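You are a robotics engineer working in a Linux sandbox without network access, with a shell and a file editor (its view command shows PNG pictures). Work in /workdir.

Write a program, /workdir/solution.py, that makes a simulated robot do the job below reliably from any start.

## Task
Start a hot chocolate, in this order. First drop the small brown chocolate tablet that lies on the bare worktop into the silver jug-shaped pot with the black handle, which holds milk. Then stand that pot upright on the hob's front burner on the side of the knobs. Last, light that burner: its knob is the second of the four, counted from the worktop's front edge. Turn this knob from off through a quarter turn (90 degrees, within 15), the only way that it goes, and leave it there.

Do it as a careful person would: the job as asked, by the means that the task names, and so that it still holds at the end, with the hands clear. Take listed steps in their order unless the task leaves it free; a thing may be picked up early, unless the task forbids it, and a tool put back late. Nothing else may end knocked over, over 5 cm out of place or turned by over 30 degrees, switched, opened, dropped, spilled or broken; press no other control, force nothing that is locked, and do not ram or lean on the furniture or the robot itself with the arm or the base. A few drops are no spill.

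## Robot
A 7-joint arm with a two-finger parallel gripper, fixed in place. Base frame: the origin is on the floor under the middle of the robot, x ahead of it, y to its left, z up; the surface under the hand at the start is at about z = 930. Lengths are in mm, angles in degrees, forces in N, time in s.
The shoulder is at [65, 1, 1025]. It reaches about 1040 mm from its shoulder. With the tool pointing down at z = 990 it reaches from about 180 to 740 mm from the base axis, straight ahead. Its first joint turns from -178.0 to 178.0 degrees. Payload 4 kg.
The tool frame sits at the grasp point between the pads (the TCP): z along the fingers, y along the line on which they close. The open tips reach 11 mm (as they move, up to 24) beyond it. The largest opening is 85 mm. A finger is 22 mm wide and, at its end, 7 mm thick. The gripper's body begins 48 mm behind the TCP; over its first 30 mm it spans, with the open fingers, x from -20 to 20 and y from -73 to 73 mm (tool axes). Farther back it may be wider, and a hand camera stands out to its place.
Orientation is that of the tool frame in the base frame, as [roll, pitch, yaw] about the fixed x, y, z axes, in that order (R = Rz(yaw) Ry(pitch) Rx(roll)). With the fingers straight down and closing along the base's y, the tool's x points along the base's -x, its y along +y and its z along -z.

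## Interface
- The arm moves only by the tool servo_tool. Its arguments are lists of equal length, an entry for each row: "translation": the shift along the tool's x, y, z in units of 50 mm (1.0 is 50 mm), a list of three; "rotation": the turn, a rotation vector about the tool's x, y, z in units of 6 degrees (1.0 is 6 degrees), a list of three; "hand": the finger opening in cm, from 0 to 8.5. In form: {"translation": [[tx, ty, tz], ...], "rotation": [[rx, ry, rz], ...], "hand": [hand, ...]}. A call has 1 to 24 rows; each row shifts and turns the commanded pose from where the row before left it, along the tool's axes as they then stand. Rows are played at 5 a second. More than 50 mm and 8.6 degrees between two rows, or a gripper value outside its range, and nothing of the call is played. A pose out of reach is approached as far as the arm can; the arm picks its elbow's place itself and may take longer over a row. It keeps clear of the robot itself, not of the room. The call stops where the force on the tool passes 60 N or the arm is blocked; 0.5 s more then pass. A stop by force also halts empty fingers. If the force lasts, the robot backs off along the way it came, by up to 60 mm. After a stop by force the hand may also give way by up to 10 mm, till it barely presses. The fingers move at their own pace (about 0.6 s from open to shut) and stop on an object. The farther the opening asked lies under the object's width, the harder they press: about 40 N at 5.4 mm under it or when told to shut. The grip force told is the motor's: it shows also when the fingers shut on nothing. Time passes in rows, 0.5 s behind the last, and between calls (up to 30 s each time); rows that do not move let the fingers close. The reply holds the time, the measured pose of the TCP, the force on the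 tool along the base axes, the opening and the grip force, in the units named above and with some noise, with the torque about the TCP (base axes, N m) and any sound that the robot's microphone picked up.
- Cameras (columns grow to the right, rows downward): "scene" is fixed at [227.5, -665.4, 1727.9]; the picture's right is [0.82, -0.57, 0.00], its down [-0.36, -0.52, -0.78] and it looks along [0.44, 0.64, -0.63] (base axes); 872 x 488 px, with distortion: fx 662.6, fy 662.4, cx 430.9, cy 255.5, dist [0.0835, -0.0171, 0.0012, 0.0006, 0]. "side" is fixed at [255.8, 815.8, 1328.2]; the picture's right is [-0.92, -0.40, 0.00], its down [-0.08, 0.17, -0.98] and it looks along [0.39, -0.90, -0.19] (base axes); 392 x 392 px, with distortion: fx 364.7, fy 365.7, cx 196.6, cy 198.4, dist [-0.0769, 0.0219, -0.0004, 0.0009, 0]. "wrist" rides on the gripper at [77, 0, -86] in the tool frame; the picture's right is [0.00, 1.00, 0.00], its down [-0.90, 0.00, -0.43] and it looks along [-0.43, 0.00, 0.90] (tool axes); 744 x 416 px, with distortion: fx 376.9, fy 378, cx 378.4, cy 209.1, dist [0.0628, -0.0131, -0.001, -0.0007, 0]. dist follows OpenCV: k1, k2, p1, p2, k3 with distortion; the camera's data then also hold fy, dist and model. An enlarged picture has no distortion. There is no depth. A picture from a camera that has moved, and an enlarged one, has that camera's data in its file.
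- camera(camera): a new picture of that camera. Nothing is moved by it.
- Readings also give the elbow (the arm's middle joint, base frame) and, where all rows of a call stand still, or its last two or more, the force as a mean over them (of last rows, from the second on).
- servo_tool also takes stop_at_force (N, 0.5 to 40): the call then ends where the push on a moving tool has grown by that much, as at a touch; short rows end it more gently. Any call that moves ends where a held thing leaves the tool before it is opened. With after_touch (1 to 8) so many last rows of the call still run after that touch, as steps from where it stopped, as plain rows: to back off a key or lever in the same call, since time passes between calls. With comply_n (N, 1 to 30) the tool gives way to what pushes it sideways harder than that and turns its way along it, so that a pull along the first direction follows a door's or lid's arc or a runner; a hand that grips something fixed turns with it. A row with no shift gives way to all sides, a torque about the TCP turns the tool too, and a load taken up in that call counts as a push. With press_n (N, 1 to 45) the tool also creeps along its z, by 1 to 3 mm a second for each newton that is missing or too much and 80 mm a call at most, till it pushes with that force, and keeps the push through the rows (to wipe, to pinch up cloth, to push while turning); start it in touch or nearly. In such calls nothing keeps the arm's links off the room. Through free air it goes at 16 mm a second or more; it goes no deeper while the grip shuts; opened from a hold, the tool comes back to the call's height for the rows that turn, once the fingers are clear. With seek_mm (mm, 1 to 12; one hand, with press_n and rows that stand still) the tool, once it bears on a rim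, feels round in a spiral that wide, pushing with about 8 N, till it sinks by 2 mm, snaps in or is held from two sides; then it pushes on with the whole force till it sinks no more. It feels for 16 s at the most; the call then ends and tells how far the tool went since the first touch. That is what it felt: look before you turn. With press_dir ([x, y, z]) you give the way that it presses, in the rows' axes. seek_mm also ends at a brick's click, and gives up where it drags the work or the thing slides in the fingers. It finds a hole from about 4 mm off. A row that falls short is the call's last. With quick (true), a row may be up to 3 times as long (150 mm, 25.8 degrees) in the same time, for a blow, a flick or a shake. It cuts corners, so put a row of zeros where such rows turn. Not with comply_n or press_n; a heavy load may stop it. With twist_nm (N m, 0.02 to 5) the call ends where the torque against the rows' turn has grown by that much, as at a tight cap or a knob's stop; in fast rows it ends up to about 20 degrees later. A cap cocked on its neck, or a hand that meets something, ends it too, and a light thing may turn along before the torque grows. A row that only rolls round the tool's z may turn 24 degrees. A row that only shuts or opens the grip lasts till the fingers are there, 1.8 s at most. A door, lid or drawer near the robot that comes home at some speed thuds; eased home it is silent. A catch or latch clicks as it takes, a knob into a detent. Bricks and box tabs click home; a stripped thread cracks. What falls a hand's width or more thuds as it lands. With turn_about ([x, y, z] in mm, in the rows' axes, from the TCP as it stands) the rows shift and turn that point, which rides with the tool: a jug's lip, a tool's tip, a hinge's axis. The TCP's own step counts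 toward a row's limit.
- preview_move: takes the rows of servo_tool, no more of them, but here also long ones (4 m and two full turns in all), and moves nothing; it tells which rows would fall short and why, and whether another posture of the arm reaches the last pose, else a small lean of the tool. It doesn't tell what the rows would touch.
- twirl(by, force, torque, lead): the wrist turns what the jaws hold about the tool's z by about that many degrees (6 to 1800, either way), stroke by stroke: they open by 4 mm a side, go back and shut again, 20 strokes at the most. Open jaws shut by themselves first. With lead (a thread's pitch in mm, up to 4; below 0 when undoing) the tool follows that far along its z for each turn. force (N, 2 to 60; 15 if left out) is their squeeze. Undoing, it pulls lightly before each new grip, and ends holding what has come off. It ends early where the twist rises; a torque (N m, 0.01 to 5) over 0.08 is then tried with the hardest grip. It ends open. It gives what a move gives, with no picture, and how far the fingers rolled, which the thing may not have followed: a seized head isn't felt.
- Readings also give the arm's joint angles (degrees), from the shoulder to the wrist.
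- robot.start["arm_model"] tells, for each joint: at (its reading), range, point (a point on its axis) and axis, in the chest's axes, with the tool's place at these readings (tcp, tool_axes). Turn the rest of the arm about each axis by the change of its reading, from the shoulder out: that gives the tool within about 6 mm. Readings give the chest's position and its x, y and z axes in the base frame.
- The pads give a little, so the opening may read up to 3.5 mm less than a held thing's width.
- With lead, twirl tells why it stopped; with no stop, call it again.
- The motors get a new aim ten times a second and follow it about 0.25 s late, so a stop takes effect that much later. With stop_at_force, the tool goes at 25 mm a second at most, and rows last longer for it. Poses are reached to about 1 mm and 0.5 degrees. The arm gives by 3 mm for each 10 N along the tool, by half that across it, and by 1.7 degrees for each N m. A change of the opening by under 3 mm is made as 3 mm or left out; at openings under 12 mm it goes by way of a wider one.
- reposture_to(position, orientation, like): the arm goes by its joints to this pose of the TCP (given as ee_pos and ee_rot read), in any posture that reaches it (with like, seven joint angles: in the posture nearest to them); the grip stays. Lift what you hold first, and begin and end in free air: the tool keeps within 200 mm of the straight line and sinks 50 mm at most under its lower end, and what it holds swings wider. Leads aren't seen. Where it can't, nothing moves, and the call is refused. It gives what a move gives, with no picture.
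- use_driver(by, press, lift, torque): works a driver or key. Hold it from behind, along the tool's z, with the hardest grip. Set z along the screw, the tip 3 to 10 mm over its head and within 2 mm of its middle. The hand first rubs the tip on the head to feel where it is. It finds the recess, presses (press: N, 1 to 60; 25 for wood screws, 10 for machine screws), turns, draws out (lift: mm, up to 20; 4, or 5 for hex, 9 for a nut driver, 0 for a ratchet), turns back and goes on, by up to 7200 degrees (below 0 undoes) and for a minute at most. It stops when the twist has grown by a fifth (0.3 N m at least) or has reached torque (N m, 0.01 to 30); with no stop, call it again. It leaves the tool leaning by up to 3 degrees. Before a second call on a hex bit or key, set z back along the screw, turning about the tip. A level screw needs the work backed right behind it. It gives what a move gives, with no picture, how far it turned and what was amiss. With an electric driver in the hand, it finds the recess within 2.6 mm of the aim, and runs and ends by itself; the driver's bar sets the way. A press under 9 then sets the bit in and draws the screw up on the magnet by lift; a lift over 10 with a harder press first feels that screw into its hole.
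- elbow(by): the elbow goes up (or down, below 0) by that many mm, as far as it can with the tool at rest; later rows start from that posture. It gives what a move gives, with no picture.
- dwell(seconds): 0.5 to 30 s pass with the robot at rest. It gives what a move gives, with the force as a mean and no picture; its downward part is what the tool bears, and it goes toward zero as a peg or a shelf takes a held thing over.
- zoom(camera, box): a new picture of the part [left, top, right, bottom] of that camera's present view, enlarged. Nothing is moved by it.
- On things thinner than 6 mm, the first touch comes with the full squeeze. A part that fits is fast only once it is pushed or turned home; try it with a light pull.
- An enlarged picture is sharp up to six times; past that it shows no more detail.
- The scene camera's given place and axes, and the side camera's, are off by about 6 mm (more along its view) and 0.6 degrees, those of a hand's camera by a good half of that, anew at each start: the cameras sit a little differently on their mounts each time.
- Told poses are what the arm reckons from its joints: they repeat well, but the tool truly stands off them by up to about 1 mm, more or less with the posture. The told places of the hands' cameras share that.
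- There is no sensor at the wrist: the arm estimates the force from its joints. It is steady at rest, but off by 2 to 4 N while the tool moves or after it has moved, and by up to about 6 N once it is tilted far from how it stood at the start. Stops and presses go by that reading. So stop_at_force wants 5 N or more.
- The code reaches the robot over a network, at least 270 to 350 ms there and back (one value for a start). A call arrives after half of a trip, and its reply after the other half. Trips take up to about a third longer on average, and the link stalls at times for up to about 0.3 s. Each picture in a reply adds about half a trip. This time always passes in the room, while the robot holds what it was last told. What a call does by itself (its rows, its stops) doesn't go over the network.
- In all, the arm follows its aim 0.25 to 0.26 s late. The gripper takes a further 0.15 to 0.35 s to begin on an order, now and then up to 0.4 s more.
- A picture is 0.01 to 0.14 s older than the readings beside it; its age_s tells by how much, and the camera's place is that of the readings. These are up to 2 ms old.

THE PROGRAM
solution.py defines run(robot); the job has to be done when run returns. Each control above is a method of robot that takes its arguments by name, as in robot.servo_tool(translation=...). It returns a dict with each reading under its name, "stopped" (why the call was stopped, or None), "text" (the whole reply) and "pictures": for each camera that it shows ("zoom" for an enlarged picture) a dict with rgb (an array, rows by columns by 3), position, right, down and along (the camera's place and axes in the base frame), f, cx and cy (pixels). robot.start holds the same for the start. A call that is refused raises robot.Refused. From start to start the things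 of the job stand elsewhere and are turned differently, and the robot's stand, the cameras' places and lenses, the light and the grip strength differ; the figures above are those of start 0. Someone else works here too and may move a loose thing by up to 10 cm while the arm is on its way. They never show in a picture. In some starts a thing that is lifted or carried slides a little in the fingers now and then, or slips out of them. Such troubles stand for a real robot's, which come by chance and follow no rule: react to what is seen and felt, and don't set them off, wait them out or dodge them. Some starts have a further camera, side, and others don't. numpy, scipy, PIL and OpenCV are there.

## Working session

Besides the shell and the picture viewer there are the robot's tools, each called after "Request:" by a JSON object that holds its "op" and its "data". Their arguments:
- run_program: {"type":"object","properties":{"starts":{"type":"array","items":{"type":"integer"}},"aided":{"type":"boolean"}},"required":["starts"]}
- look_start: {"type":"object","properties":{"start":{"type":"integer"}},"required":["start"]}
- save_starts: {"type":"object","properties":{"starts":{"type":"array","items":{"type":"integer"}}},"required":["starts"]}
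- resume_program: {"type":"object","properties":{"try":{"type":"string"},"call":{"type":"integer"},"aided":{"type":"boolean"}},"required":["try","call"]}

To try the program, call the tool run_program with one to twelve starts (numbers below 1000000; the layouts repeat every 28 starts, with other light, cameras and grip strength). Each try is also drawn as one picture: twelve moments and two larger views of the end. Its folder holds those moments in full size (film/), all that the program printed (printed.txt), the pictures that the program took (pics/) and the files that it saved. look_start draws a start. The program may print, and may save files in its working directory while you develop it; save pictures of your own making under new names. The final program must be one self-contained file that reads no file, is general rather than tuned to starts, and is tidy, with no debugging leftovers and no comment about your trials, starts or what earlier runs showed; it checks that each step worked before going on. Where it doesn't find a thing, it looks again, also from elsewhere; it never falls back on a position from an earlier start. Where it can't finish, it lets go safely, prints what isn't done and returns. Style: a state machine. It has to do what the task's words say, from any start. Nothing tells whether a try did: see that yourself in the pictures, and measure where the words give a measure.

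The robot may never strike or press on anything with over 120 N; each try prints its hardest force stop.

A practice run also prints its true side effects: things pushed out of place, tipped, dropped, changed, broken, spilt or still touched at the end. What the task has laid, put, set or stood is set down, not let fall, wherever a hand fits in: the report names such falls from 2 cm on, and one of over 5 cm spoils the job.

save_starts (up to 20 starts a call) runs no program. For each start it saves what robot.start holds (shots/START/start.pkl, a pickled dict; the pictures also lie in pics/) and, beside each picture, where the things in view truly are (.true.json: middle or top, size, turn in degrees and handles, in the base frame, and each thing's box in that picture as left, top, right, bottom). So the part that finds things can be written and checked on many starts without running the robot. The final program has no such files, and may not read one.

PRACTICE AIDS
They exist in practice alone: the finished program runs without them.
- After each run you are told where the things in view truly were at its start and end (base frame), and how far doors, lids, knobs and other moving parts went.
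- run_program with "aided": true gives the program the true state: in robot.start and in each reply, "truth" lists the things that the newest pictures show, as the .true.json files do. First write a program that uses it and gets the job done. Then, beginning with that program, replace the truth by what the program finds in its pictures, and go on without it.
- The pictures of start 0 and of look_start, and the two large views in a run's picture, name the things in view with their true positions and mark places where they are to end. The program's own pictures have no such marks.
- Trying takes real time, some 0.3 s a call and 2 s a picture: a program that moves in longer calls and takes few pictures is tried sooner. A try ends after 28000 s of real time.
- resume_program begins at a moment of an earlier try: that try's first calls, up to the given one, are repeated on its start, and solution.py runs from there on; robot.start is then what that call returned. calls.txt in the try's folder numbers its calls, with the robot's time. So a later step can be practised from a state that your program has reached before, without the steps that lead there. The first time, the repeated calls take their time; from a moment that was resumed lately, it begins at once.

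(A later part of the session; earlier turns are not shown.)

```bash
cd /workdir; cat > mont.py <<'E'
import cv2,numpy as np,sys
def mont(files,cols,out,scale=1.0,labels=None):
    ims=[]
    for i,f in enumerate(files):
        im=cv2.imread(f) if isinstance(f,str) else f.copy()
        im=cv2.resize(im,None,fx=scale,fy=scale,interpolation=cv2.INTER_AREA if scale<1 else cv2.INTER_CUBIC)
        if labels: cv2.putText(im,str(labels[i]),(5,22),0,0.7,(0,255,255),2)
        ims.append(im)
    h=max(i.shape[0] for i in ims);w=max(i.shape[1] for i in ims)
    rows=(len(ims)+cols-1)//cols
    M=np.zeros((rows*h,cols*w,3),np.uint8)
    for k,im in enumerate(ims):
        r,c=divmod(k,cols);M[r*h:r*h+im.shape[0],c*w:c*w+im.shape[1]]=im
    cv2.imwrite(out,M)
E
mkdir -p v; python3 -c "
from mont import *
for k in range(3):
    S=list(range(k*12,k*12+12))
    mont([f'shots/{s}/pics/000_scene.png' for s in S],3,f'v/sc{k}.png',0.75,S)
S=list(range(0,28))
mont([f'shots/{s}/pics/000_side.png' for s in S],7,f'v/side.png',0.72,S)
"
python3 -c "
import pickle,numpy as np
np.set_printoptions(precision=2,suppress=True)
for s in range(40):
    d=pickle.load(open(f'shots/{s}/start.pkl','rb'))
    p=d['pictures']['scene'];w=d['pictures']['wrist'];q=d['pictures']['side']
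    print(s,p['position'],p['along'],p['f'],p['rgb'].shape,w['f'],w['rgb'].shape,q['position'],d['joint angles'])
"
```

```text
0 [ 227.5 -665.4 1727.9] [ 0.44  0.64 -0.63] 662.6 (488, 872, 3) 376.9 (416, 744, 3) [ 255.8  815.8 1328.2] [96.8, -29.2, 69.4, 92.7, 27.4, 97.4, 153.8]
1 [ 108.4 -901.2 2041.3] [ 0.36  0.65 -0.67] 670.8 (488, 872, 3) 376.9 (416, 744, 3) [ 429.4 1180.7 1691.7] [100.8, -31.0, 68.1, 92.8, 28.9, 98.7, 148.9]
2 [ 320.1  533.3 1924.4] [ 0.23 -0.55 -0.8 ] 622.2 (488, 872, 3) 376.9 (416, 744, 3) [ 808.5  842.5 1369.4] [-4.1, 0.0, 1.1, 91.4, -0.1, 88.8, -174.7]
3 [ 243.1 -847.6 2261.4] [ 0.11  0.52 -0.85] 628.6 (488, 872, 3) 376.9 (416, 744, 3) [ -430.8 -1468.   1779.2] [1.9, 17.7, 23.7, 70.9, -7.0, 92.7, -159.6]
4 [ 497.3 -641.1 1889.7] [-0.04  0.57 -0.82] 506.4 (488, 872, 3) 376.9 (416, 744, 3) [  -24.7 -1525.1  1768. ] [6.9, 17.9, 26.8, 71.1, -8.0, 92.8, -161.7]
5 [ 274.3 -464.3 1901.5] [ 0.16  0.52 -0.84] 580.0 (488, 872, 3) 376.9 (416, 744, 3) [ 483.   871.7 1410.5] [-7.7, 0.0, 1.9, 91.3, 0.0, 88.8, -170.4]
6 [-357.1 -589.2 1869. ] [ 0.59  0.2  -0.78] 501.8 (488, 872, 3) 376.9 (416, 744, 3) [-638.4 -295.  1417.6] [-120.1, -32.0, -67.9, 89.8, -30.1, 101.6, -131.0]
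7 [ 414.6 -471.1 1895.5] [ 0.02  0.53 -0.85] 610.2 (488, 872, 3) 376.9 (416, 744, 3) [  79.8  741.8 1529.9] [-2.6, -0.1, 2.6, 91.4, 0.0, 88.8, -174.8]
8 [ 270.1 -547.2 1777.6] [ 0.3   0.63 -0.72] 613.8 (488, 872, 3) 376.9 (416, 744, 3) [ 262.8  811.3 1455. ] [-5.4, 0.0, -0.3, 91.4, 0.0, 88.7, -175.0]
9 [ 250.1 -420.7 1949.1] [ 0.42  0.41 -0.81] 670.8 (488, 872, 3) 376.9 (416, 744, 3) [  55.7  726.1 1491.1] [81.8, -9.2, 75.4, 93.0, 8.9, 89.3, 173.3]
10 [ 126.5 -475.4 1793.7] [ 0.37  0.58 -0.73] 598.0 (488, 872, 3) 376.9 (416, 744, 3) [  352.9 -1113.8  1490.5] [17.6, 17.9, 28.7, 71.3, -8.5, 92.8, -170.5]
11 [ 221.7 -502.  1913.4] [ 0.39  0.45 -0.8 ] 624.4 (488, 872, 3) 376.9 (416, 744, 3) [ 481.9 -932.6 1344.3] [-6.6, 0.0, 1.9, 91.3, -0.1, 88.8, -171.6]
12 [  47.1 -505.  1788.9] [ 0.53  0.48 -0.7 ] 670.8 (488, 872, 3) 376.9 (416, 744, 3) [  137.3 -1135.2  1622. ] [7.3, 18.1, 28.3, 71.1, -8.5, 92.9, -160.7]
13 [ 205.8  621.1 1741.7] [ 0.3  -0.71 -0.64] 609.3 (488, 872, 3) 376.9 (416, 744, 3) [  92.9 1148.6 1422.3] [108.2, -37.4, 63.7, 92.7, 34.0, 103.4, 138.8]
14 [ 134.5 -593.4 1836.6] [ 0.26  0.58 -0.77] 543.3 (488, 872, 3) 376.9 (416, 744, 3) [ -202.3 -1063.1  1553.1] [2.9, 17.8, 24.5, 71.0, -7.3, 92.7, -159.9]
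15 [-148.6  504.3 1911.9] [ 0.58 -0.19 -0.79] 621.2 (488, 872, 3) 376.9 (416, 744, 3) [-809.9  555.4 1549.3] [2.6, -0.1, -3.0, 91.3, 0.0, 88.8, 174.4]
16 [ 218.3 -968.6 2065.6] [ 0.14  0.68 -0.72] 670.8 (488, 872, 3) 376.9 (416, 744, 3) [ 646.9 -947.9 1355. ] [62.1, 31.4, 116.9, 92.8, -28.3, 101.2, -127.4]
17 [ 152.5 -522.9 1819.9] [ 0.5   0.49 -0.71] 636.4 (488, 872, 3) 376.9 (416, 744, 3) [ 133.9  768.5 1498.4] [59.8, 37.3, 121.0, 92.7, -32.7, 105.9, -122.7]
18 [ 390.8 -606.8 1780.4] [ 0.14  0.67 -0.73] 638.7 (488, 872, 3) 376.9 (416, 744, 3) [ 127.8  686.6 1510.5] [62.1, 31.4, 116.9, 92.8, -28.3, 101.2, -127.4]
19 [  -5.8 -637.5 1855.3] [ 0.59  0.44 -0.68] 670.8 (488, 872, 3) 376.9 (416, 744, 3) [  345.9 -1084.7  1331.7] [-0.2, 17.5, 19.6, 70.9, -5.8, 92.6, -161.2]
20 [ 206.6  -28.1 2069.3] [ 0.29 -0.02 -0.96] 670.8 (488, 872, 3) 376.9 (416, 744, 3) [  64.8  744.4 1420.7] [7.1, 18.0, 28.2, 71.1, -8.4, 92.9, -160.5]
21 [ 506.4 -741.2 1967.2] [-0.03  0.54 -0.84] 466.9 (488, 872, 3) 376.9 (416, 744, 3) [  -10.4 -1701.8  1716.9] [1.9, 17.7, 23.9, 71.0, -7.1, 92.7, -159.4]
22 [  28.  -551.9 1868.2] [ 0.5   0.44 -0.75] 525.9 (488, 872, 3) 376.9 (416, 744, 3) [  663.6 -1019.1  1386.2] [-7.8, 0.0, 2.2, 91.3, 0.0, 88.7, -170.0]
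23 [ 414.7 -674.8 1973.6] [ 0.06  0.52 -0.85] 471.1 (488, 872, 3) 376.9 (416, 744, 3) [ 113.6  761.9 1414.9] [5.5, 17.8, 24.3, 71.0, -7.2, 92.7, -162.6]
24 [ 474.7 -765.3 1744.4] [ 0.03  0.74 -0.68] 534.5 (488, 872, 3) 376.9 (416, 744, 3) [ 368.   895.6 1442.7] [-7.5, 0.0, -0.8, 91.2, 0.0, 88.7, -173.2]
25 [ 193.  -742.3 2153.9] [ 0.22  0.57 -0.79] 670.8 (488, 872, 3) 376.9 (416, 744, 3) [ 532.3 -849.2 1498.5] [-7.6, 0.0, 1.7, 91.3, 0.0, 88.8, -170.6]
26 [ 324.8 -700.2 1833.6] [ 0.11  0.65 -0.75] 488.8 (488, 872, 3) 376.9 (416, 744, 3) [ 595.6 -953.7 1353.2] [-126.1, -36.6, -63.9, 89.9, -33.8, 105.3, -122.5]
27 [ 236.7 -600.  1843.6] [ 0.34  0.6  -0.72] 653.6 (488, 872, 3) 376.9 (416, 744, 3) [ 542.1  873.6 1500.4] [108.4, -37.2, 63.8, 92.7, 33.9, 103.3, 138.6]
28 [ 409.  -770.1 1675.9] [ 0.21  0.77 -0.61] 604.0 (488, 872, 3) 376.9 (416, 744, 3) [ 596.4  826.4 1501.1] [96.8, -29.1, 69.4, 92.7, 27.4, 97.4, 153.7]
29 [ 241.5 -572.6 1900.4] [ 0.34  0.54 -0.77] 636.9 (488, 872, 3) 376.9 (416, 744, 3) [ 128.4 1136.  1666.4] [-6.4, 0.0, 1.3, 91.4, 0.1, 88.7, -172.3]
30 [ 121.2 -459.6 1945.9] [ 0.38  0.39 -0.84] 496.5 (488, 872, 3) 376.9 (416, 744, 3) [  54.4  795.1 1324.6] [-2.5, -0.2, 2.7, 91.5, 0.0, 88.6, -174.9]
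31 [  96.4  629.  2220.3] [ 0.27 -0.53 -0.8 ] 670.8 (488, 872, 3) 376.9 (416, 744, 3) [  36.  -944.3 1469.7] [1.9, 17.7, 23.6, 70.9, -7.0, 92.7, -159.6]
32 [ 475.2 -716.9 1818.3] [-0.02  0.65 -0.76] 507.0 (488, 872, 3) 376.9 (416, 744, 3) [-233.3 -565.  1399.7] [6.9, 17.9, 26.8, 71.1, -8.0, 92.8, -161.7]
33 [ 257.5 -625.  1756.4] [ 0.17  0.7  -0.7 ] 609.1 (488, 872, 3) 376.9 (416, 744, 3) [ 496.4  862.  1441.1] [-127.2, -35.9, -64.5, 89.9, -33.2, 104.7, -121.7]
34 [-424.2 -751.1 1732.9] [ 0.65  0.35 -0.67] 508.5 (488, 872, 3) 376.9 (416, 744, 3) [-647.  -257.8 1351.9] [-68.9, 33.3, -108.6, 89.8, 32.1, 100.3, 143.2]
35 [  46.4 -479.9 1749.6] [ 0.46  0.56 -0.69] 602.4 (488, 872, 3) 376.9 (416, 744, 3) [  448.  -1112.3  1610.9] [-2.6, 0.1, 2.6, 91.1, 0.1, 89.0, -175.1]
36 [ 276.3 -462.3 1852.2] [ 0.3   0.53 -0.79] 591.5 (488, 872, 3) 376.9 (416, 744, 3) [ 652.6 -802.1 1412.7] [-115.1, -24.9, -73.9, 89.8, -23.9, 96.7, -140.2]
37 [ 250.3  528.4 1891.7] [ 0.33 -0.56 -0.76] 640.7 (488, 872, 3) 376.9 (416, 744, 3) [ 641.8  902.8 1449.2] [66.5, 33.4, 118.4, 92.9, -29.8, 102.7, -130.7]
38 [  62.3 -893.9 1840.8] [ 0.31  0.77 -0.56] 670.8 (488, 872, 3) 376.9 (416, 744, 3) [ 811.6  853.  1320.6] [79.0, -7.2, 73.2, 92.9, 7.0, 89.0, 174.3]
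39 [ 209.7 -660.9 1772. ] [ 0.39  0.64 -0.66] 670.8 (488, 872, 3) 376.9 (416, 744, 3) [ 182.3  778.4 1507.3] [-6.6, -0.1, 1.7, 91.3, 0.0, 88.8, -171.7]
```

View /workdir/v/sc0.png

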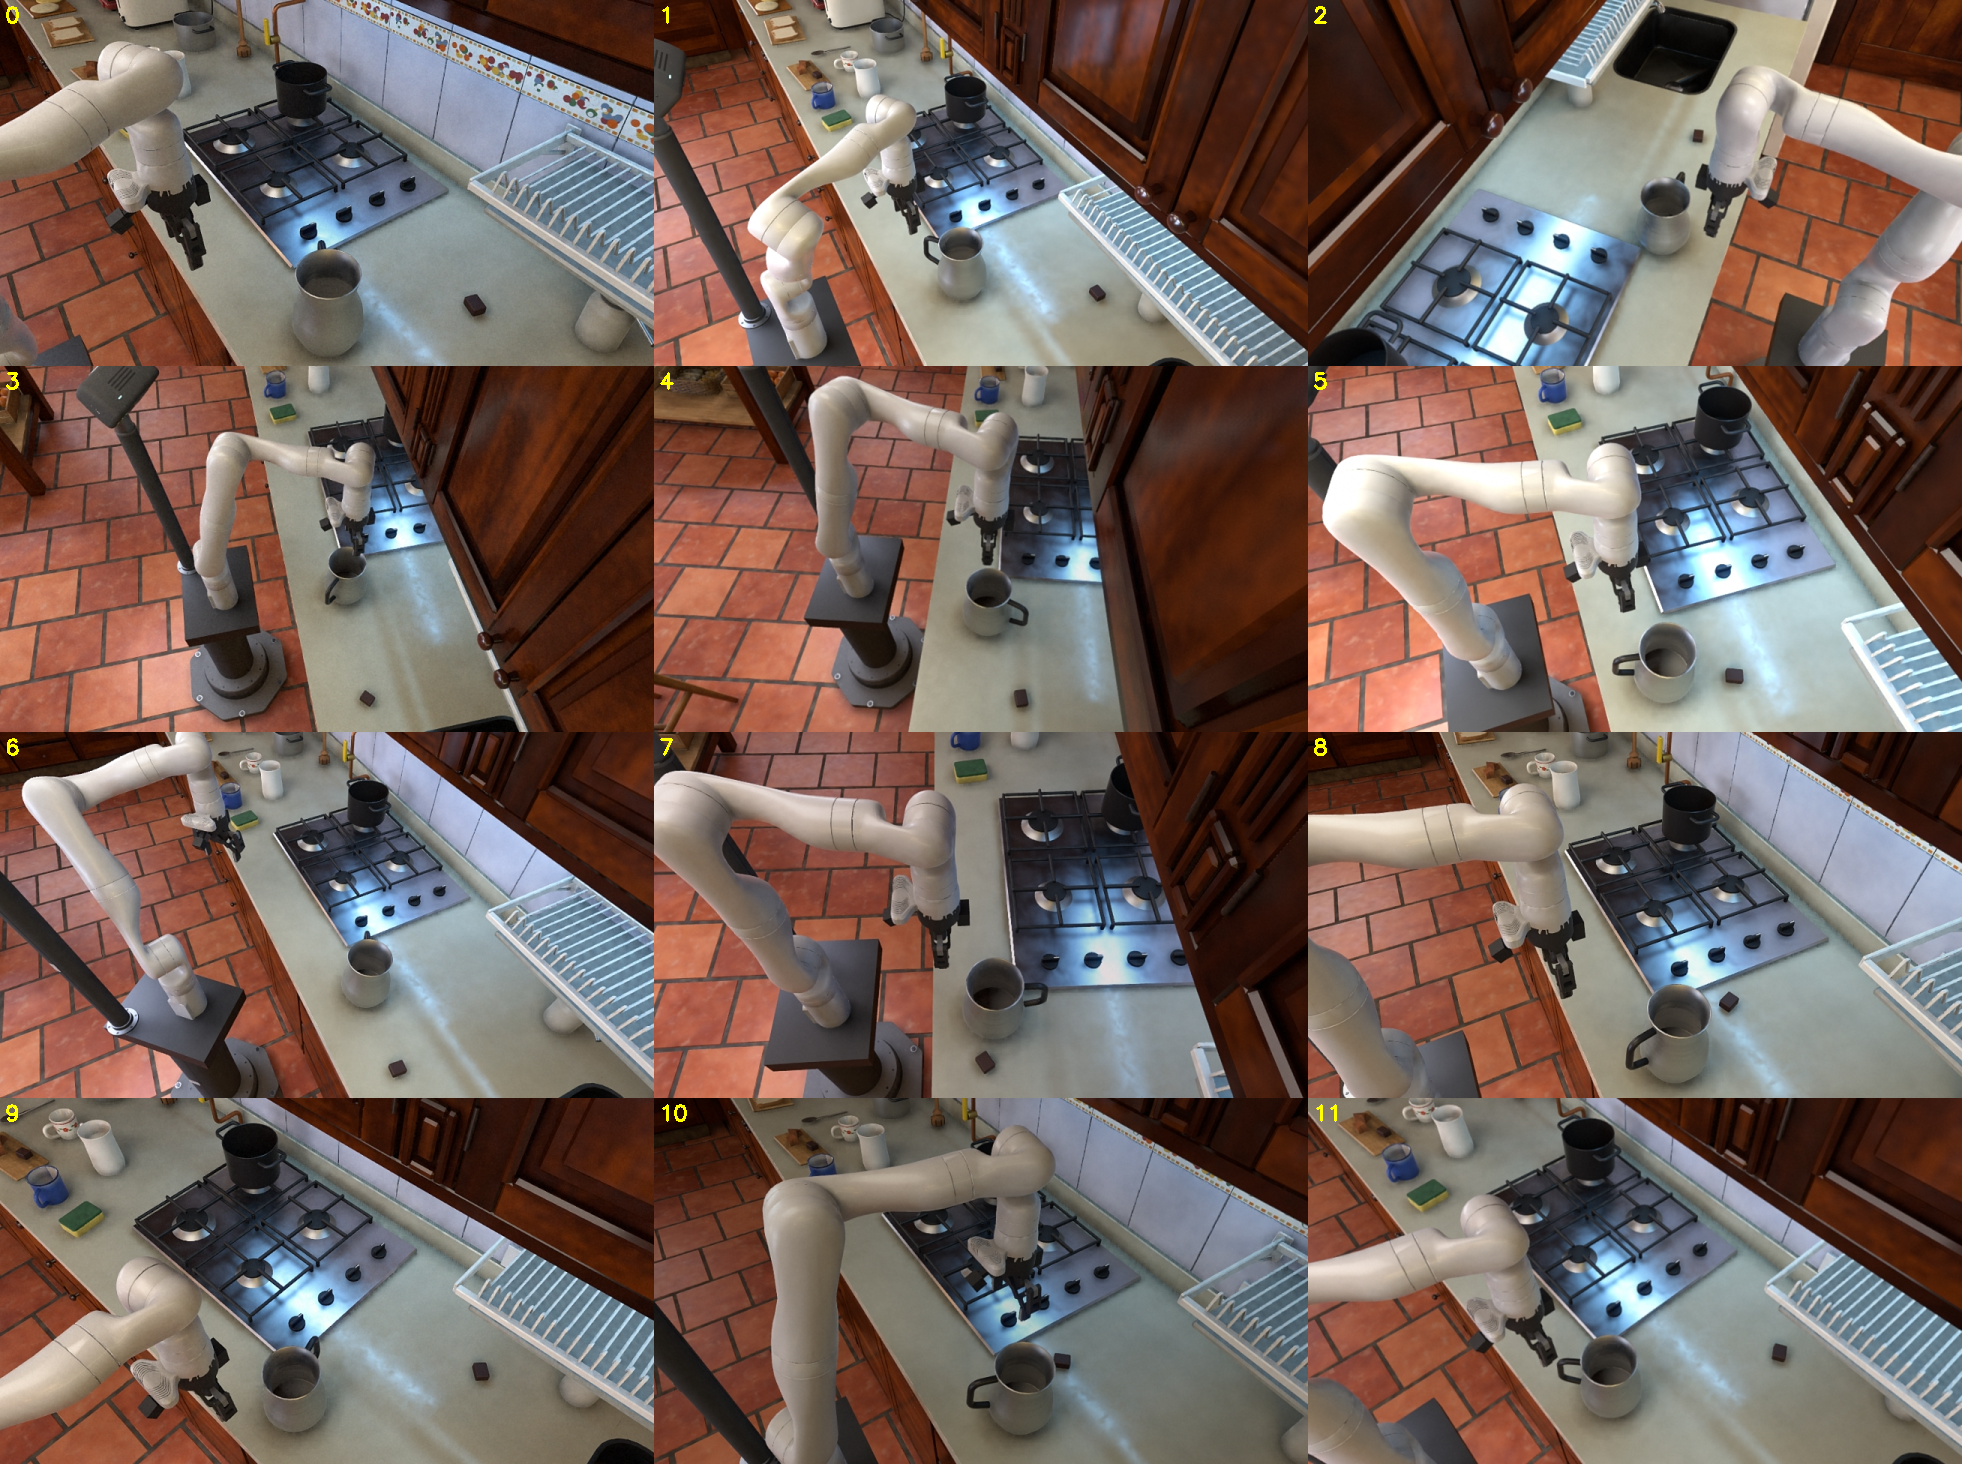

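View /workdir/v/sc1.png

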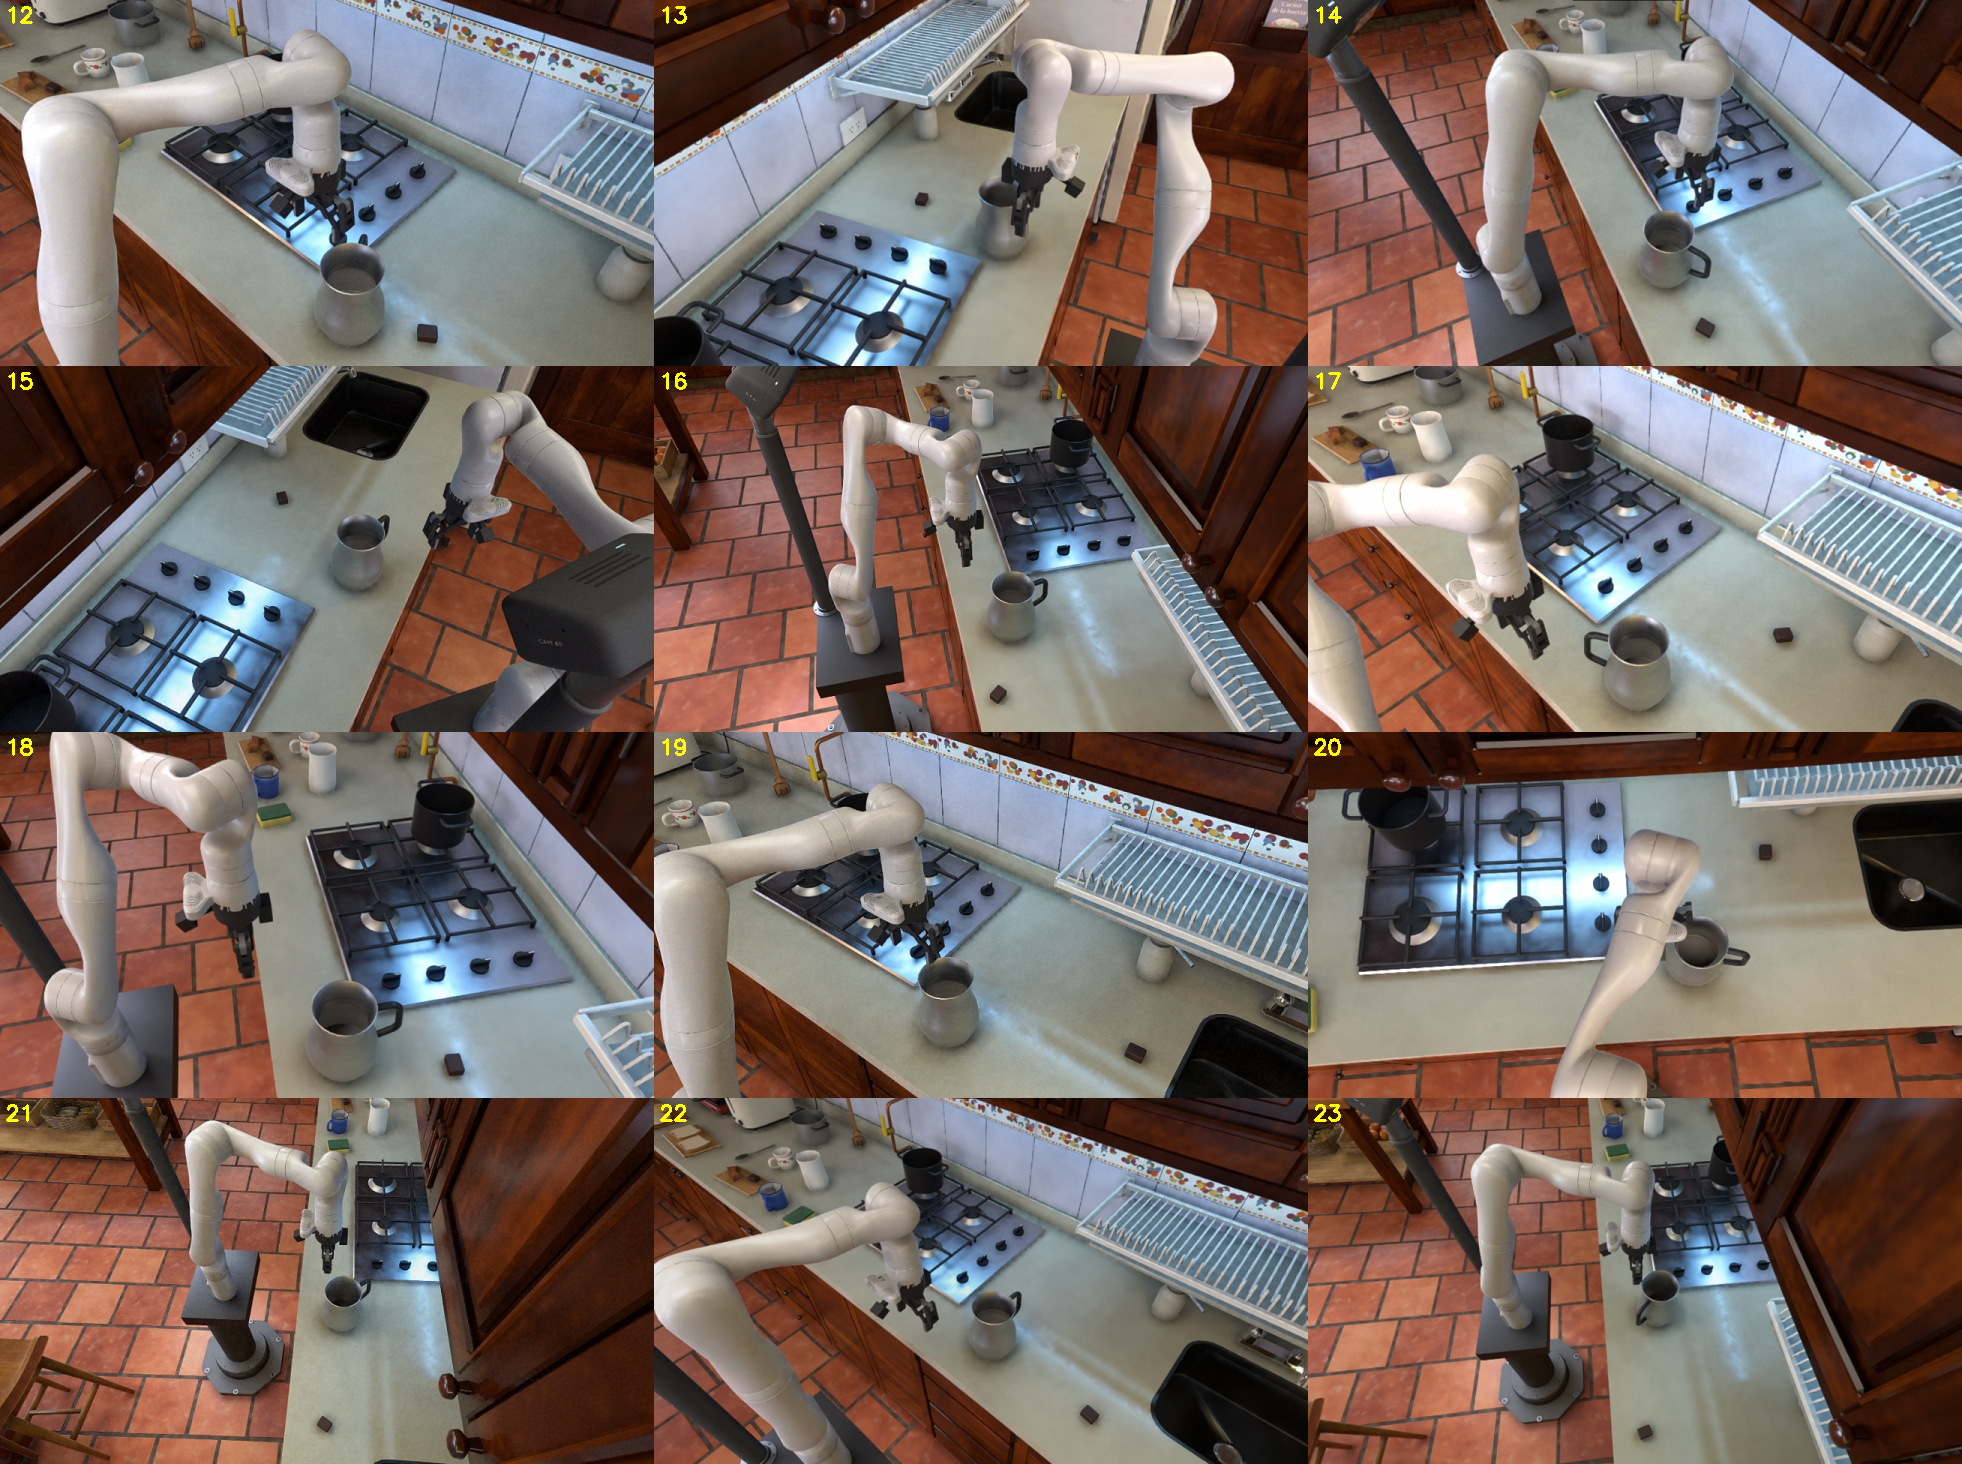

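View /workdir/v/side.png

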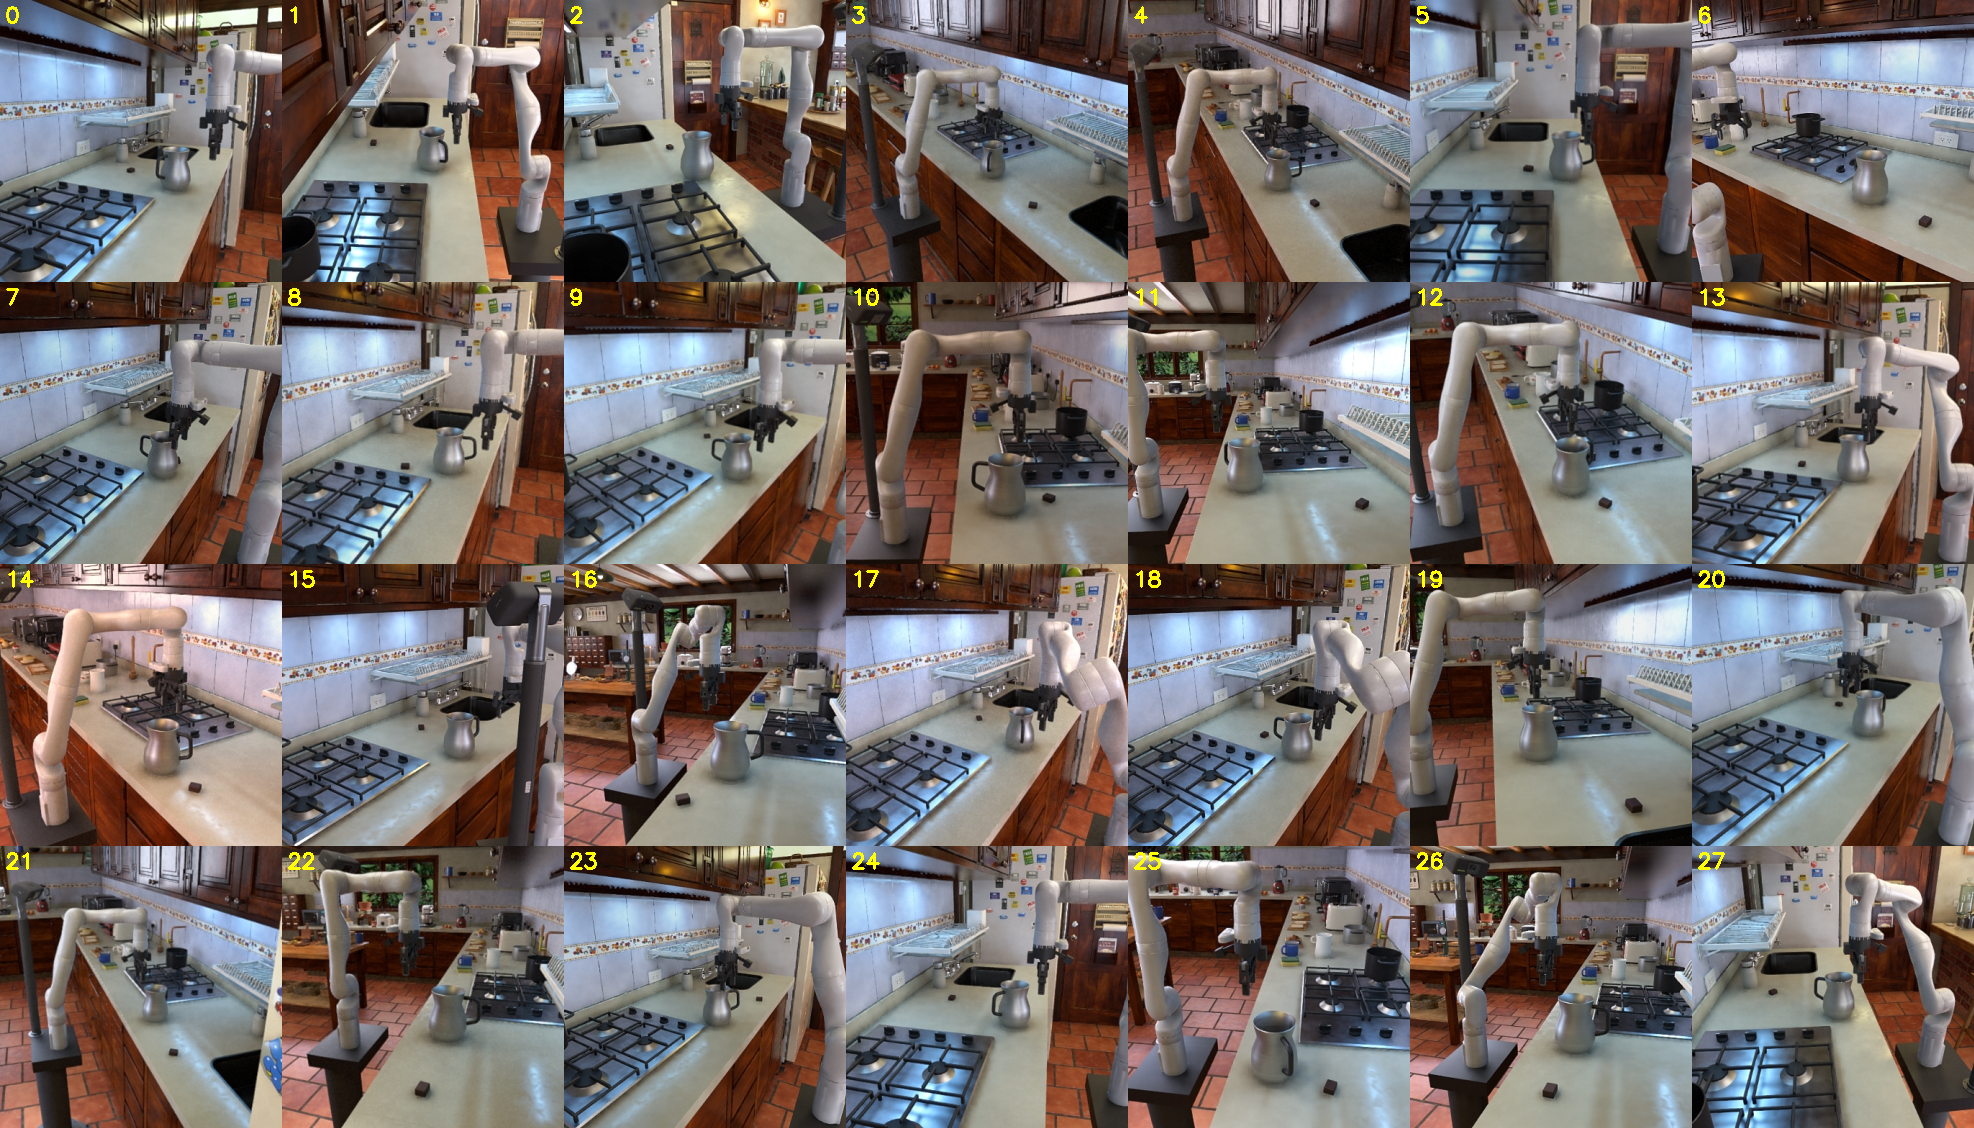

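```bash
cd /workdir; python3 - <<'E'
import json,glob,pickle,numpy as np
seen=set()
for s in range(40):
    t=json.load(open(f'shots/{s}/pics/000_scene.true.json'))['things']
    for x in t:
        if 'knob' in x['name']: seen.add((x['name'],tuple(x['axis']),x['now'],tuple(x['shut_open'])))
        else: seen.add(x['name'])
print(seen)
print([x for x in json.load(open(f'shots/12/pics/000_scene.true.json'))['things'] if 'drawer' in x['name']])
# pot / tablet in the hob frame (origin: target burner)
for s in range(28):
    T={x['name']:x for x in json.load(open(f'shots/{s}/pics/000_scene.true.json'))['things']}
    b=np.array(T['front right burner']['top'][:2]);a=np.radians(T['front right burner']['yaw']+180)
    R=np.array([[np.cos(a),-np.sin(a)],[np.sin(a),np.cos(a)]])
    p=T['chocolate pot'];y=np.radians(p['yaw']);ax=np.array(p['centre'][:2])+26.5*np.array([np.cos(y),np.sin(y)])
    tb=np.array(T['chocolate tablet']['centre'][:2])
    print(s,'base',(R.T@-b).round(),'pot',(R.T@(ax-b)).round(),'hdl',round((p['yaw']+180-np.degrees(a)+180)%360-180),'tab',(R.T@(tb-b)).round(),'r_tab',round(np.hypot(*tb)),'r_pot',round(np.hypot(*ax)),'d',round(np.hypot(*(tb-ax))))
E
cat > lib0.py <<'E'
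import numpy as np, pickle, cv2
from scipy.spatial.transform import Rotation as Rot
def pose(r): return np.array(r['ee_pos'],float), Rot.from_euler('xyz',r['ee_rot'],degrees=True).as_matrix()
def euler(R): return [float(v) for v in Rot.from_matrix(R).as_euler('xyz',degrees=True)]
def Rz(a): return Rot.from_euler('z',a,degrees=True).as_matrix()
def toolR(cam_az,tilt=0,tilt_az=0):
    R=Rz(cam_az)@np.diag([1.,-1,-1])
    ax=np.array([np.sin(np.radians(tilt_az)),-np.cos(np.radians(tilt_az)),0])
    return Rot.from_rotvec(ax*np.radians(tilt)).as_matrix()@R
class Arm:
    def __init__(s,robot): s.r=robot; s.last=robot.start; s.hand=8.5
    def move(s,p,R=None,step=40,astep=7,hand=None,**kw):
        p0,R0=pose(s.last)
        if R is None: R=R0
        if hand is not None: s.hand=hand
        p=np.array(p,float);rv=Rot.from_matrix(R0.T@R).as_rotvec()
        n=int(max(1,np.ceil(np.linalg.norm(p-p0)/step),np.ceil(np.degrees(np.linalg.norm(rv))/astep)))
        T=[];W=[]
        for i in range(n):
            Ri=R0@Rot.from_rotvec(rv*i/n).as_matrix()
            T.append((Ri.T@(p-p0)/n/50).tolist());W.append((np.degrees(rv)/n/6).tolist())
        for k in range(0,n,24):
            s.last=s.r.servo_tool(translation=T[k:k+24],rotation=W[k:k+24],hand=[s.hand]*len(T[k:k+24]),**kw)
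            if s.last['stopped']: break
        s.show('move',p)
        return s.last
    def show(s,*a):
        l=s.last
        print(*a,'t',l['t'],l['ee_pos'],l['ee_rot'],'F',l['force'],l['ft_torque'],'w',l['grip_width'],l['grasp_force'],'q',l['joint angles'],l['stopped'],list(l.get('pictures',{})))
    def grip(s,h):
        s.hand=h
        s.last=s.r.servo_tool(translation=[[0,0,0]]*3,rotation=[[0,0,0]]*3,hand=[h]*3); s.show('grip')
E
cat lib0.py > solution.py; cat >> solution.py <<'E'
def run(robot):
    A=Arm(robot)
    print(robot.start.get('truth'))
    p,R=pose(robot.start)
    A.move([370,-54,1230]); print(A.last['text']); print(A.last.keys())
    r=robot.camera(camera='wrist'); print(r['text'],r.keys())
    A.last=robot.reposture_to(position=[400,-100,1230],orientation=euler(toolR(90)),like=[14,10,0,70,0,95,90]); A.show('rep'); print(A.last['text'])
    print(robot.preview_move(translation=[[0,8,0]],rotation=[[0,0,0]],hand=[8.5]))
    robot.camera(camera='scene')
    robot.camera(camera='wrist')
    robot.zoom(camera='side',box=[200,190,280,280])
    robot.zoom(camera='scene',box=[380,250,530,335])
    robot.zoom(camera='scene',box=[290,180,470,300])
    A.move([570,-170,1180],toolR(90)); robot.camera(camera='wrist')
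    A.move([680,120,1120],toolR(90,10,0)); robot.camera(camera='wrist')
    A.move([740,15,1030],toolR(90,15,0)); robot.camera(camera='wrist')
    robot.zoom(camera='side',box=[60,150,260,350])
E
```

```text
{'chocolate tablet', 'chocolate pot', 'cutlery top drawer', ('back right burner knob', (0.0, 0.0, 1.0), 0.0, (0.0, 160.0)), 'front right burner', ('back left burner knob', (0.0, 0.0, 1.0), 0.0, (0.0, 160.0)), ('front right burner knob', (0.0, 0.0, 1.0), 0.0, (0.0, 160.0)), ('front left burner knob', (0.0, 0.0, 1.0), 0.0, (0.0, 160.0))}
[{'name': 'cutlery top drawer', 'centre': [553.0, -242.0, 764.0], 'handles': [[380.0, -242.0, 866.0]], 'moves': 'slides', 'axis': [-1.0, 0.0, 0.0], 'now': 0.0, 'shut_open': [0.0, 340.0], 'box': [361, 476, 399, 513]}]
0 base [-695. -205.] pot [-145. -424.] hdl 63 tab [ 123. -537.] r_tab 883 r_pot 592 d 291
1 base [-595. -255.] pot [-125. -412.] hdl 127 tab [ 167. -611.] r_tab 841 r_pot 496 d 353
2 base [-645. -255.] pot [-150. -304.] hdl -95 tab [-127. -658.] r_tab 656 r_pot 498 d 355
3 base [-595. -205.] pot [-133. -359.] hdl -137 tab [-157. -710.] r_tab 668 r_pot 487 d 352
4 base [-645. -205.] pot [-148. -383.] hdl -25 tab [ -53. -589.] r_tab 706 r_pot 528 d 227
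5 base [-595. -205.] pot [-164. -394.] hdl 171 tab [ -18. -441.] r_tab 623 r_pot 471 d 153
6 base [-645. -156.] pot [-145. -404.] hdl 62 tab [-182. -619.] r_tab 655 r_pot 558 d 219
7 base [-645. -205.] pot [-178. -307.] hdl 0 tab [-197. -412.] r_tab 494 r_pot 478 d 107
8 base [-695. -205.] pot [-148. -369.] hdl -172 tab [  20. -310.] r_tab 723 r_pot 571 d 178
9 base [-695. -255.] pot [-181. -332.] hdl 17 tab [ 157. -569.] r_tab 908 r_pot 519 d 413
10 base [-595. -255.] pot [-146. -389.] hdl 162 tab [   1. -346.] r_tab 603 r_pot 469 d 153
11 base [-645. -205.] pot [-171. -356.] hdl 135 tab [ 185. -526.] r_tab 890 r_pot 497 d 395
12 base [-645. -155.] pot [-170. -337.] hdl 26 tab [ -92. -462.] r_tab 633 r_pot 509 d 148
13 base [-595. -205.] pot [-138. -327.] hdl -74 tab [ 116. -394.] r_tab 736 r_pot 473 d 263
14 base [-595. -155.] pot [-189. -318.] hdl -59 tab [-174. -491.] r_tab 539 r_pot 438 d 173
15 base [-645. -205.] pot [-162. -396.] hdl -109 tab [ 135. -542.] r_tab 850 r_pot 519 d 331
16 base [-645. -255.] pot [-171. -428.] hdl 15 tab [-252. -627.] r_tab 541 r_pot 505 d 215
17 base [-695. -255.] pot [-163. -427.] hdl 119 tab [ 149. -567.] r_tab 900 r_pot 559 d 342
18 base [-695. -155.] pot [-178. -328.] hdl 0 tab [  24. -392.] r_tab 757 r_pot 545 d 212
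19 base [-645. -205.] pot [-158. -389.] hdl 53 tab [  16. -742.] r_tab 852 r_pot 521 d 393
20 base [-595. -205.] pot [-133. -388.] hdl -106 tab [ 125. -597.] r_tab 820 r_pot 497 d 332
21 base [-695. -205.] pot [-160. -407.] hdl 36 tab [-197. -747.] r_tab 736 r_pot 571 d 342
22 base [-695. -255.] pot [-163. -416.] hdl -5 tab [-170. -727.] r_tab 706 r_pot 555 d 311
23 base [-695. -205.] pot [-130. -329.] hdl -134 tab [-218. -698.] r_tab 686 r_pot 579 d 380
24 base [-645. -255.] pot [-173. -402.] hdl 47 tab [ 158. -597.] r_tab 873 r_pot 494 d 384
25 base [-645. -205.] pot [-185. -391.] hdl -61 tab [ -29. -450.] r_tab 663 r_pot 496 d 167
26 base [-645. -255.] pot [-159. -384.] hdl -9 tab [-177. -643.] r_tab 608 r_pot 503 d 260
27 base [-595. -255.] pot [-163. -358.] hdl -28 tab [ 133. -574.] r_tab 795 r_pot 444 d 367
```

Request:
{"op": "run_program", "data": {"starts": [0], "aided": true}}

```text
start 0: the program ran to its end; ended at 18 s after 16 calls; force stops 0; side effects: none; picture: runs/003_start0/film.png
truly, at the start (base frame, mm): chocolate tablet middle [818.0, -332.0, 940.0], turned 74.0 degrees; chocolate pot middle [562.0, -195.0, 1013.0], turned -117.0 degrees; front right burner top [695.0, 205.0, 980.0], turned -180.0 degrees; front right burner knob middle [760.0, 15.0, 951.0], turned to 0.0 degrees (shut 0.0, open 160.0); front left burner knob middle [660.0, 15.0, 951.0], turned to 0.0 degrees (shut 0.0, open 160.0)
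truly, at the end (base frame, mm): chocolate tablet middle [818.0, -332.0, 940.0], turned 74.0 degrees; chocolate pot middle [562.0, -195.0, 1013.0], turned -117.0 degrees; front right burner top [695.0, 205.0, 980.0], turned -180.0 degrees; front right burner knob middle [760.0, 15.0, 951.0], turned to 0.0 degrees (shut 0.0, open 160.0); front left burner knob middle [660.0, 15.0, 951.0], turned to 0.0 degrees (shut 0.0, open 160.0); back right burner knob middle [860.0, 15.0, 951.0], turned to 0.0 degrees (shut 0.0, open 160.0); back left burner knob middle [960.0, 15.0, 951.0], turned to 0.0 degrees (shut 0.0, open 160.0); cutlery top drawer middle [603.0, -192.0, 764.0], slid to 0.0 (shut 0.0, open 340.0)
truly, parts that move: front right burner knob turns from 0 (shut) to 160 (open) degrees: 0 at the start, 0 to 0 on the way, 0 at the end; front left burner knob turns from 0 (shut) to 160 (open) degrees: 0 at the start, 0 to 0 on the way, 0 at the end; back right burner knob turns from 0 (shut) to 160 (open) degrees: 0 at the start, 0 to 0 on the way, 0 at the end; cutlery top drawer slides from 0 (shut) to 340 (open) mm: 0 at the start, 0 to 0 on the way, 0 at the end; back left burner knob turns from 0 (shut) to 160 (open) degrees: 0 at the start, 0 to 0 on the way, 0 at the end
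grasp_force', 'joint angles', 'elbow', "joints allow a turn about the tool's z of", 'chest position', 'chest axes', 'truth', 'pictures'])
taken dict_keys(['stopped', 'text', 'taken', 'truth', 'pictures'])
rep t 7.5 [400.3, -100.4, 1229.4] [-180.0, 0.2, 90.0] F [-1.5, 0.8, 1.1] [-0.23, -0.41, 0.01] w 85.2 0.1 q [-1.9, 7.4, 18.2, 65.0, -2.3, 108.0, 109.3] None []
t: 7.5
ee_pos: [400.3, -100.4, 1229.4]
ee_rot: [-180.0, 0.2, 90.0]
force: [-1.5, 0.8, 1.1]
ft_torque: [-0.23, -0.41, 0.01]
grip_width: 85.2
grasp_force: 0.1
joint angles: [-1.9, 7.4, 18.2, 65.0, -2.3, 108.0, 109.3]
elbow: [115.9, -8.0, 1442.1]
chest position: [0.1, -0.2, 1024.7]
chest axes: [[1.0, 0.0, 0.0], [0.0, 1.0, 0.0], [0.0, 0.0, 1.0]]
{'stopped': None, 'text': 'would fall short: row 1 (row 1: joint 6 at its end (1 is at the shoulder); short by 264.0 mm and 1.0 degrees; no clear posture reaches the last pose from here)', 'would fall short': 'row 1 (row 1: joint 6 at its end (1 is at the shoulder); short by 264.0 mm and 1.0 degrees; no clear posture reaches the last pose from here)', 'truth': [{'name': 'chocolate tablet', 'centre': [818.0, -332.0, 940.0], 'size': [36.0, 28.0, 20.0], 'yaw': 74.0, 'tilt': 0, 'foot_top_z': [930.0, 950.0]}, {'name': 'chocolate pot', 'centre': [562.0, -195.0, 1013.0], 'size': [179.0, 126.0, 166.0], 'yaw': -117.0, 'tilt': 0, 'foot_top_z': [930.0, 1096.0], 'handles': [[598.0, -125.0, 1040.0]]}, {'name': 'front right burner', 'top': [695.0, 205.0, 980.0], 'size': [200.0, 200.0], 'yaw': -180.0}, {'name': 'front right burner knob', 'centre': [760.0, 15.0, 951.0], 'handles': [[760.0, 15.0, 959.0]], 'moves': 'turns', 'axis': [0.0, 0.0, 1.0], 'pivot': [760.0, 15.0, 942.0], 'now': 0.0, 'shut_open': [0.0, 160.0]}, {'name': 'front left burner knob', 'centre': [660.0, 15.0, 951.0], 'handles':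 [[660.0, 15.0, 959.0]], 'moves': 'turns', 'axis': [0.0, 0.0, 1.0], 'pivot': [660.0, 15.0, 942.0], 'now': 0.0, 'shut_open': [0.0, 160.0]}], 'pictures': {}}
move [ 570. -170. 1180.] t 12.1 [569.6, -170.2, 1180.2] [-179.9, -0.3, 90.0] F [-1.1, -1.5, -0.8] [0.23, -0.26, -0.15] w 85.2 0.2 q [-14.7, 36.5, 14.1, 29.9, -9.4, 114.4, 112.2] None []
move [ 680.  120. 1120.] t 15.0 [679.9, 120.9, 1119.7] [170.0, 0.3, 90.0] F [-0.3, -1.7, -0.3] [0.15, -0.33, -0.04] w 85.2 0.2 q [16.3, 40.9, 13.8, 34.2, -7.6, 95.6, 82.1] None []
move [ 740.   15. 1030.] t 17.1 [740.6, 15.9, 1030.5] [164.9, -0.3, 90.1] F [-1.5, -1.6, 0.0] [0.23, -0.38, 0.15] w 85.2 0.1 q [5.9, 42.8, 11.8, 48.4, -9.1, 74.4, 93.1] None []
```

```bash
cd /workdir; ls runs/003_start0 runs/003_start0/pics; cat runs/003_start0/calls.txt | cut -c1-200; sed -n 2,18p runs/003_start0/printed.txt | cut -c1-400; python3 -c "
from mont import *
import glob
f=sorted(glob.glob('runs/003_start0/pics/*.png'));print(f)
f=[x for x in f if '/000_' not in x]
mont(f,3,'v/a.png',0.75,[x[-13:] for x in f])"
```

```text
runs/003_start0:
calls.txt
film
film.png
pics
printed.txt
solution.py

runs/003_start0/pics:
000_scene.json
000_scene.png
000_side.json
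000_side.png
000_wrist.json
000_wrist.png
002_wrist.json
002_wrist.png
006_scene.json
006_scene.png
007_wrist.json
007_wrist.png
008_zoom.json
008_zoom.png
009_zoom.json
009_zoom.png
010_zoom.json
010_zoom.png
012_wrist.json
012_wrist.png
015_wrist.json
015_wrist.png
017_wrist.json
017_wrist.png
018_zoom.json
018_zoom.png
1 1.3 s servo_tool
2 1.6 s camera
3 7.5 s reposture_to
4 7.8 s preview_move
5 8.2 s camera
6 8.7 s camera
7 9.1 s zoom
8 9.6 s zoom
9 10.1 s zoom
10 12.1 s servo_tool
11 12.4 s camera
12 15.0 s servo_tool
13 15.3 s camera
14 17.1 s servo_tool
15 17.4 s camera
16 17.9 s zoom
move [ 370.  -54. 1230.] t 1.3 [369.7, -54.4, 1229.7] [179.9, 0.1, 180.0] F [-0.7, -1.5, -0.7] [0.18, -0.15, 0.02] w 85.2 0.0 q [102.0, -24.9, 71.0, 72.3, 25.8, 113.8, 158.3] None []
t: 1.3
ee_pos: [369.7, -54.4, 1229.7]
ee_rot: [179.9, 0.1, 180.0]
force: [-0.7, -1.5, -0.7]
ft_torque: [0.18, -0.15, 0.02]
grip_width: 85.2
grasp_force: 0.0
joint angles: [102.0, -24.9, 71.0, 72.3, 25.8, 113.8, 158.3]
elbow: [104.9, -165.9, 1408.9]
joints allow a turn about the tool's z of: [360.0, -20.0]
chest position: [0.1, -0.2, 1024.7]
chest axes: [[1.0, 0.0, 0.0], [0.0, 1.0, 0.0], [0.0, 0.0, 1.0]]
dict_keys(['stopped', 'text', 't', 'ee_pos', 'ee_rot', 'force', 'ft_torque', 'grip_width', 'grasp_force', 'joint angles', 'elbow', "joints allow a turn about the tool's z of", 'chest position', 'chest axes', 'truth', 'pictures'])
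taken dict_keys(['stopped', 'text', 'taken', 'truth', 'pictures'])
rep t 7.5 [400.3, -100.4, 1229.4] [-180.0, 0.2, 90.0] F [-1.5, 0.8, 1.1] [-0.23, -0.41, 0.01] w 85.2 0.1 q [-1.9, 7.4, 18.2, 65.0, -2.3, 108.0, 109.3] None []
t: 7.5
['runs/003_start0/pics/000_scene.png', 'runs/003_start0/pics/000_side.png', 'runs/003_start0/pics/000_wrist.png', 'runs/003_start0/pics/002_wrist.png', 'runs/003_start0/pics/006_scene.png', 'runs/003_start0/pics/007_wrist.png', 'runs/003_start0/pics/008_zoom.png', 'runs/003_start0/pics/009_zoom.png', 'runs/003_start0/pics/010_zoom.png', 'runs/003_start0/pics/012_wrist.png', 'runs/003_start0/pics/015_wrist.png', 'runs/003_start0/pics/017_wrist.png', 'runs/003_start0/pics/018_zoom.png']
```

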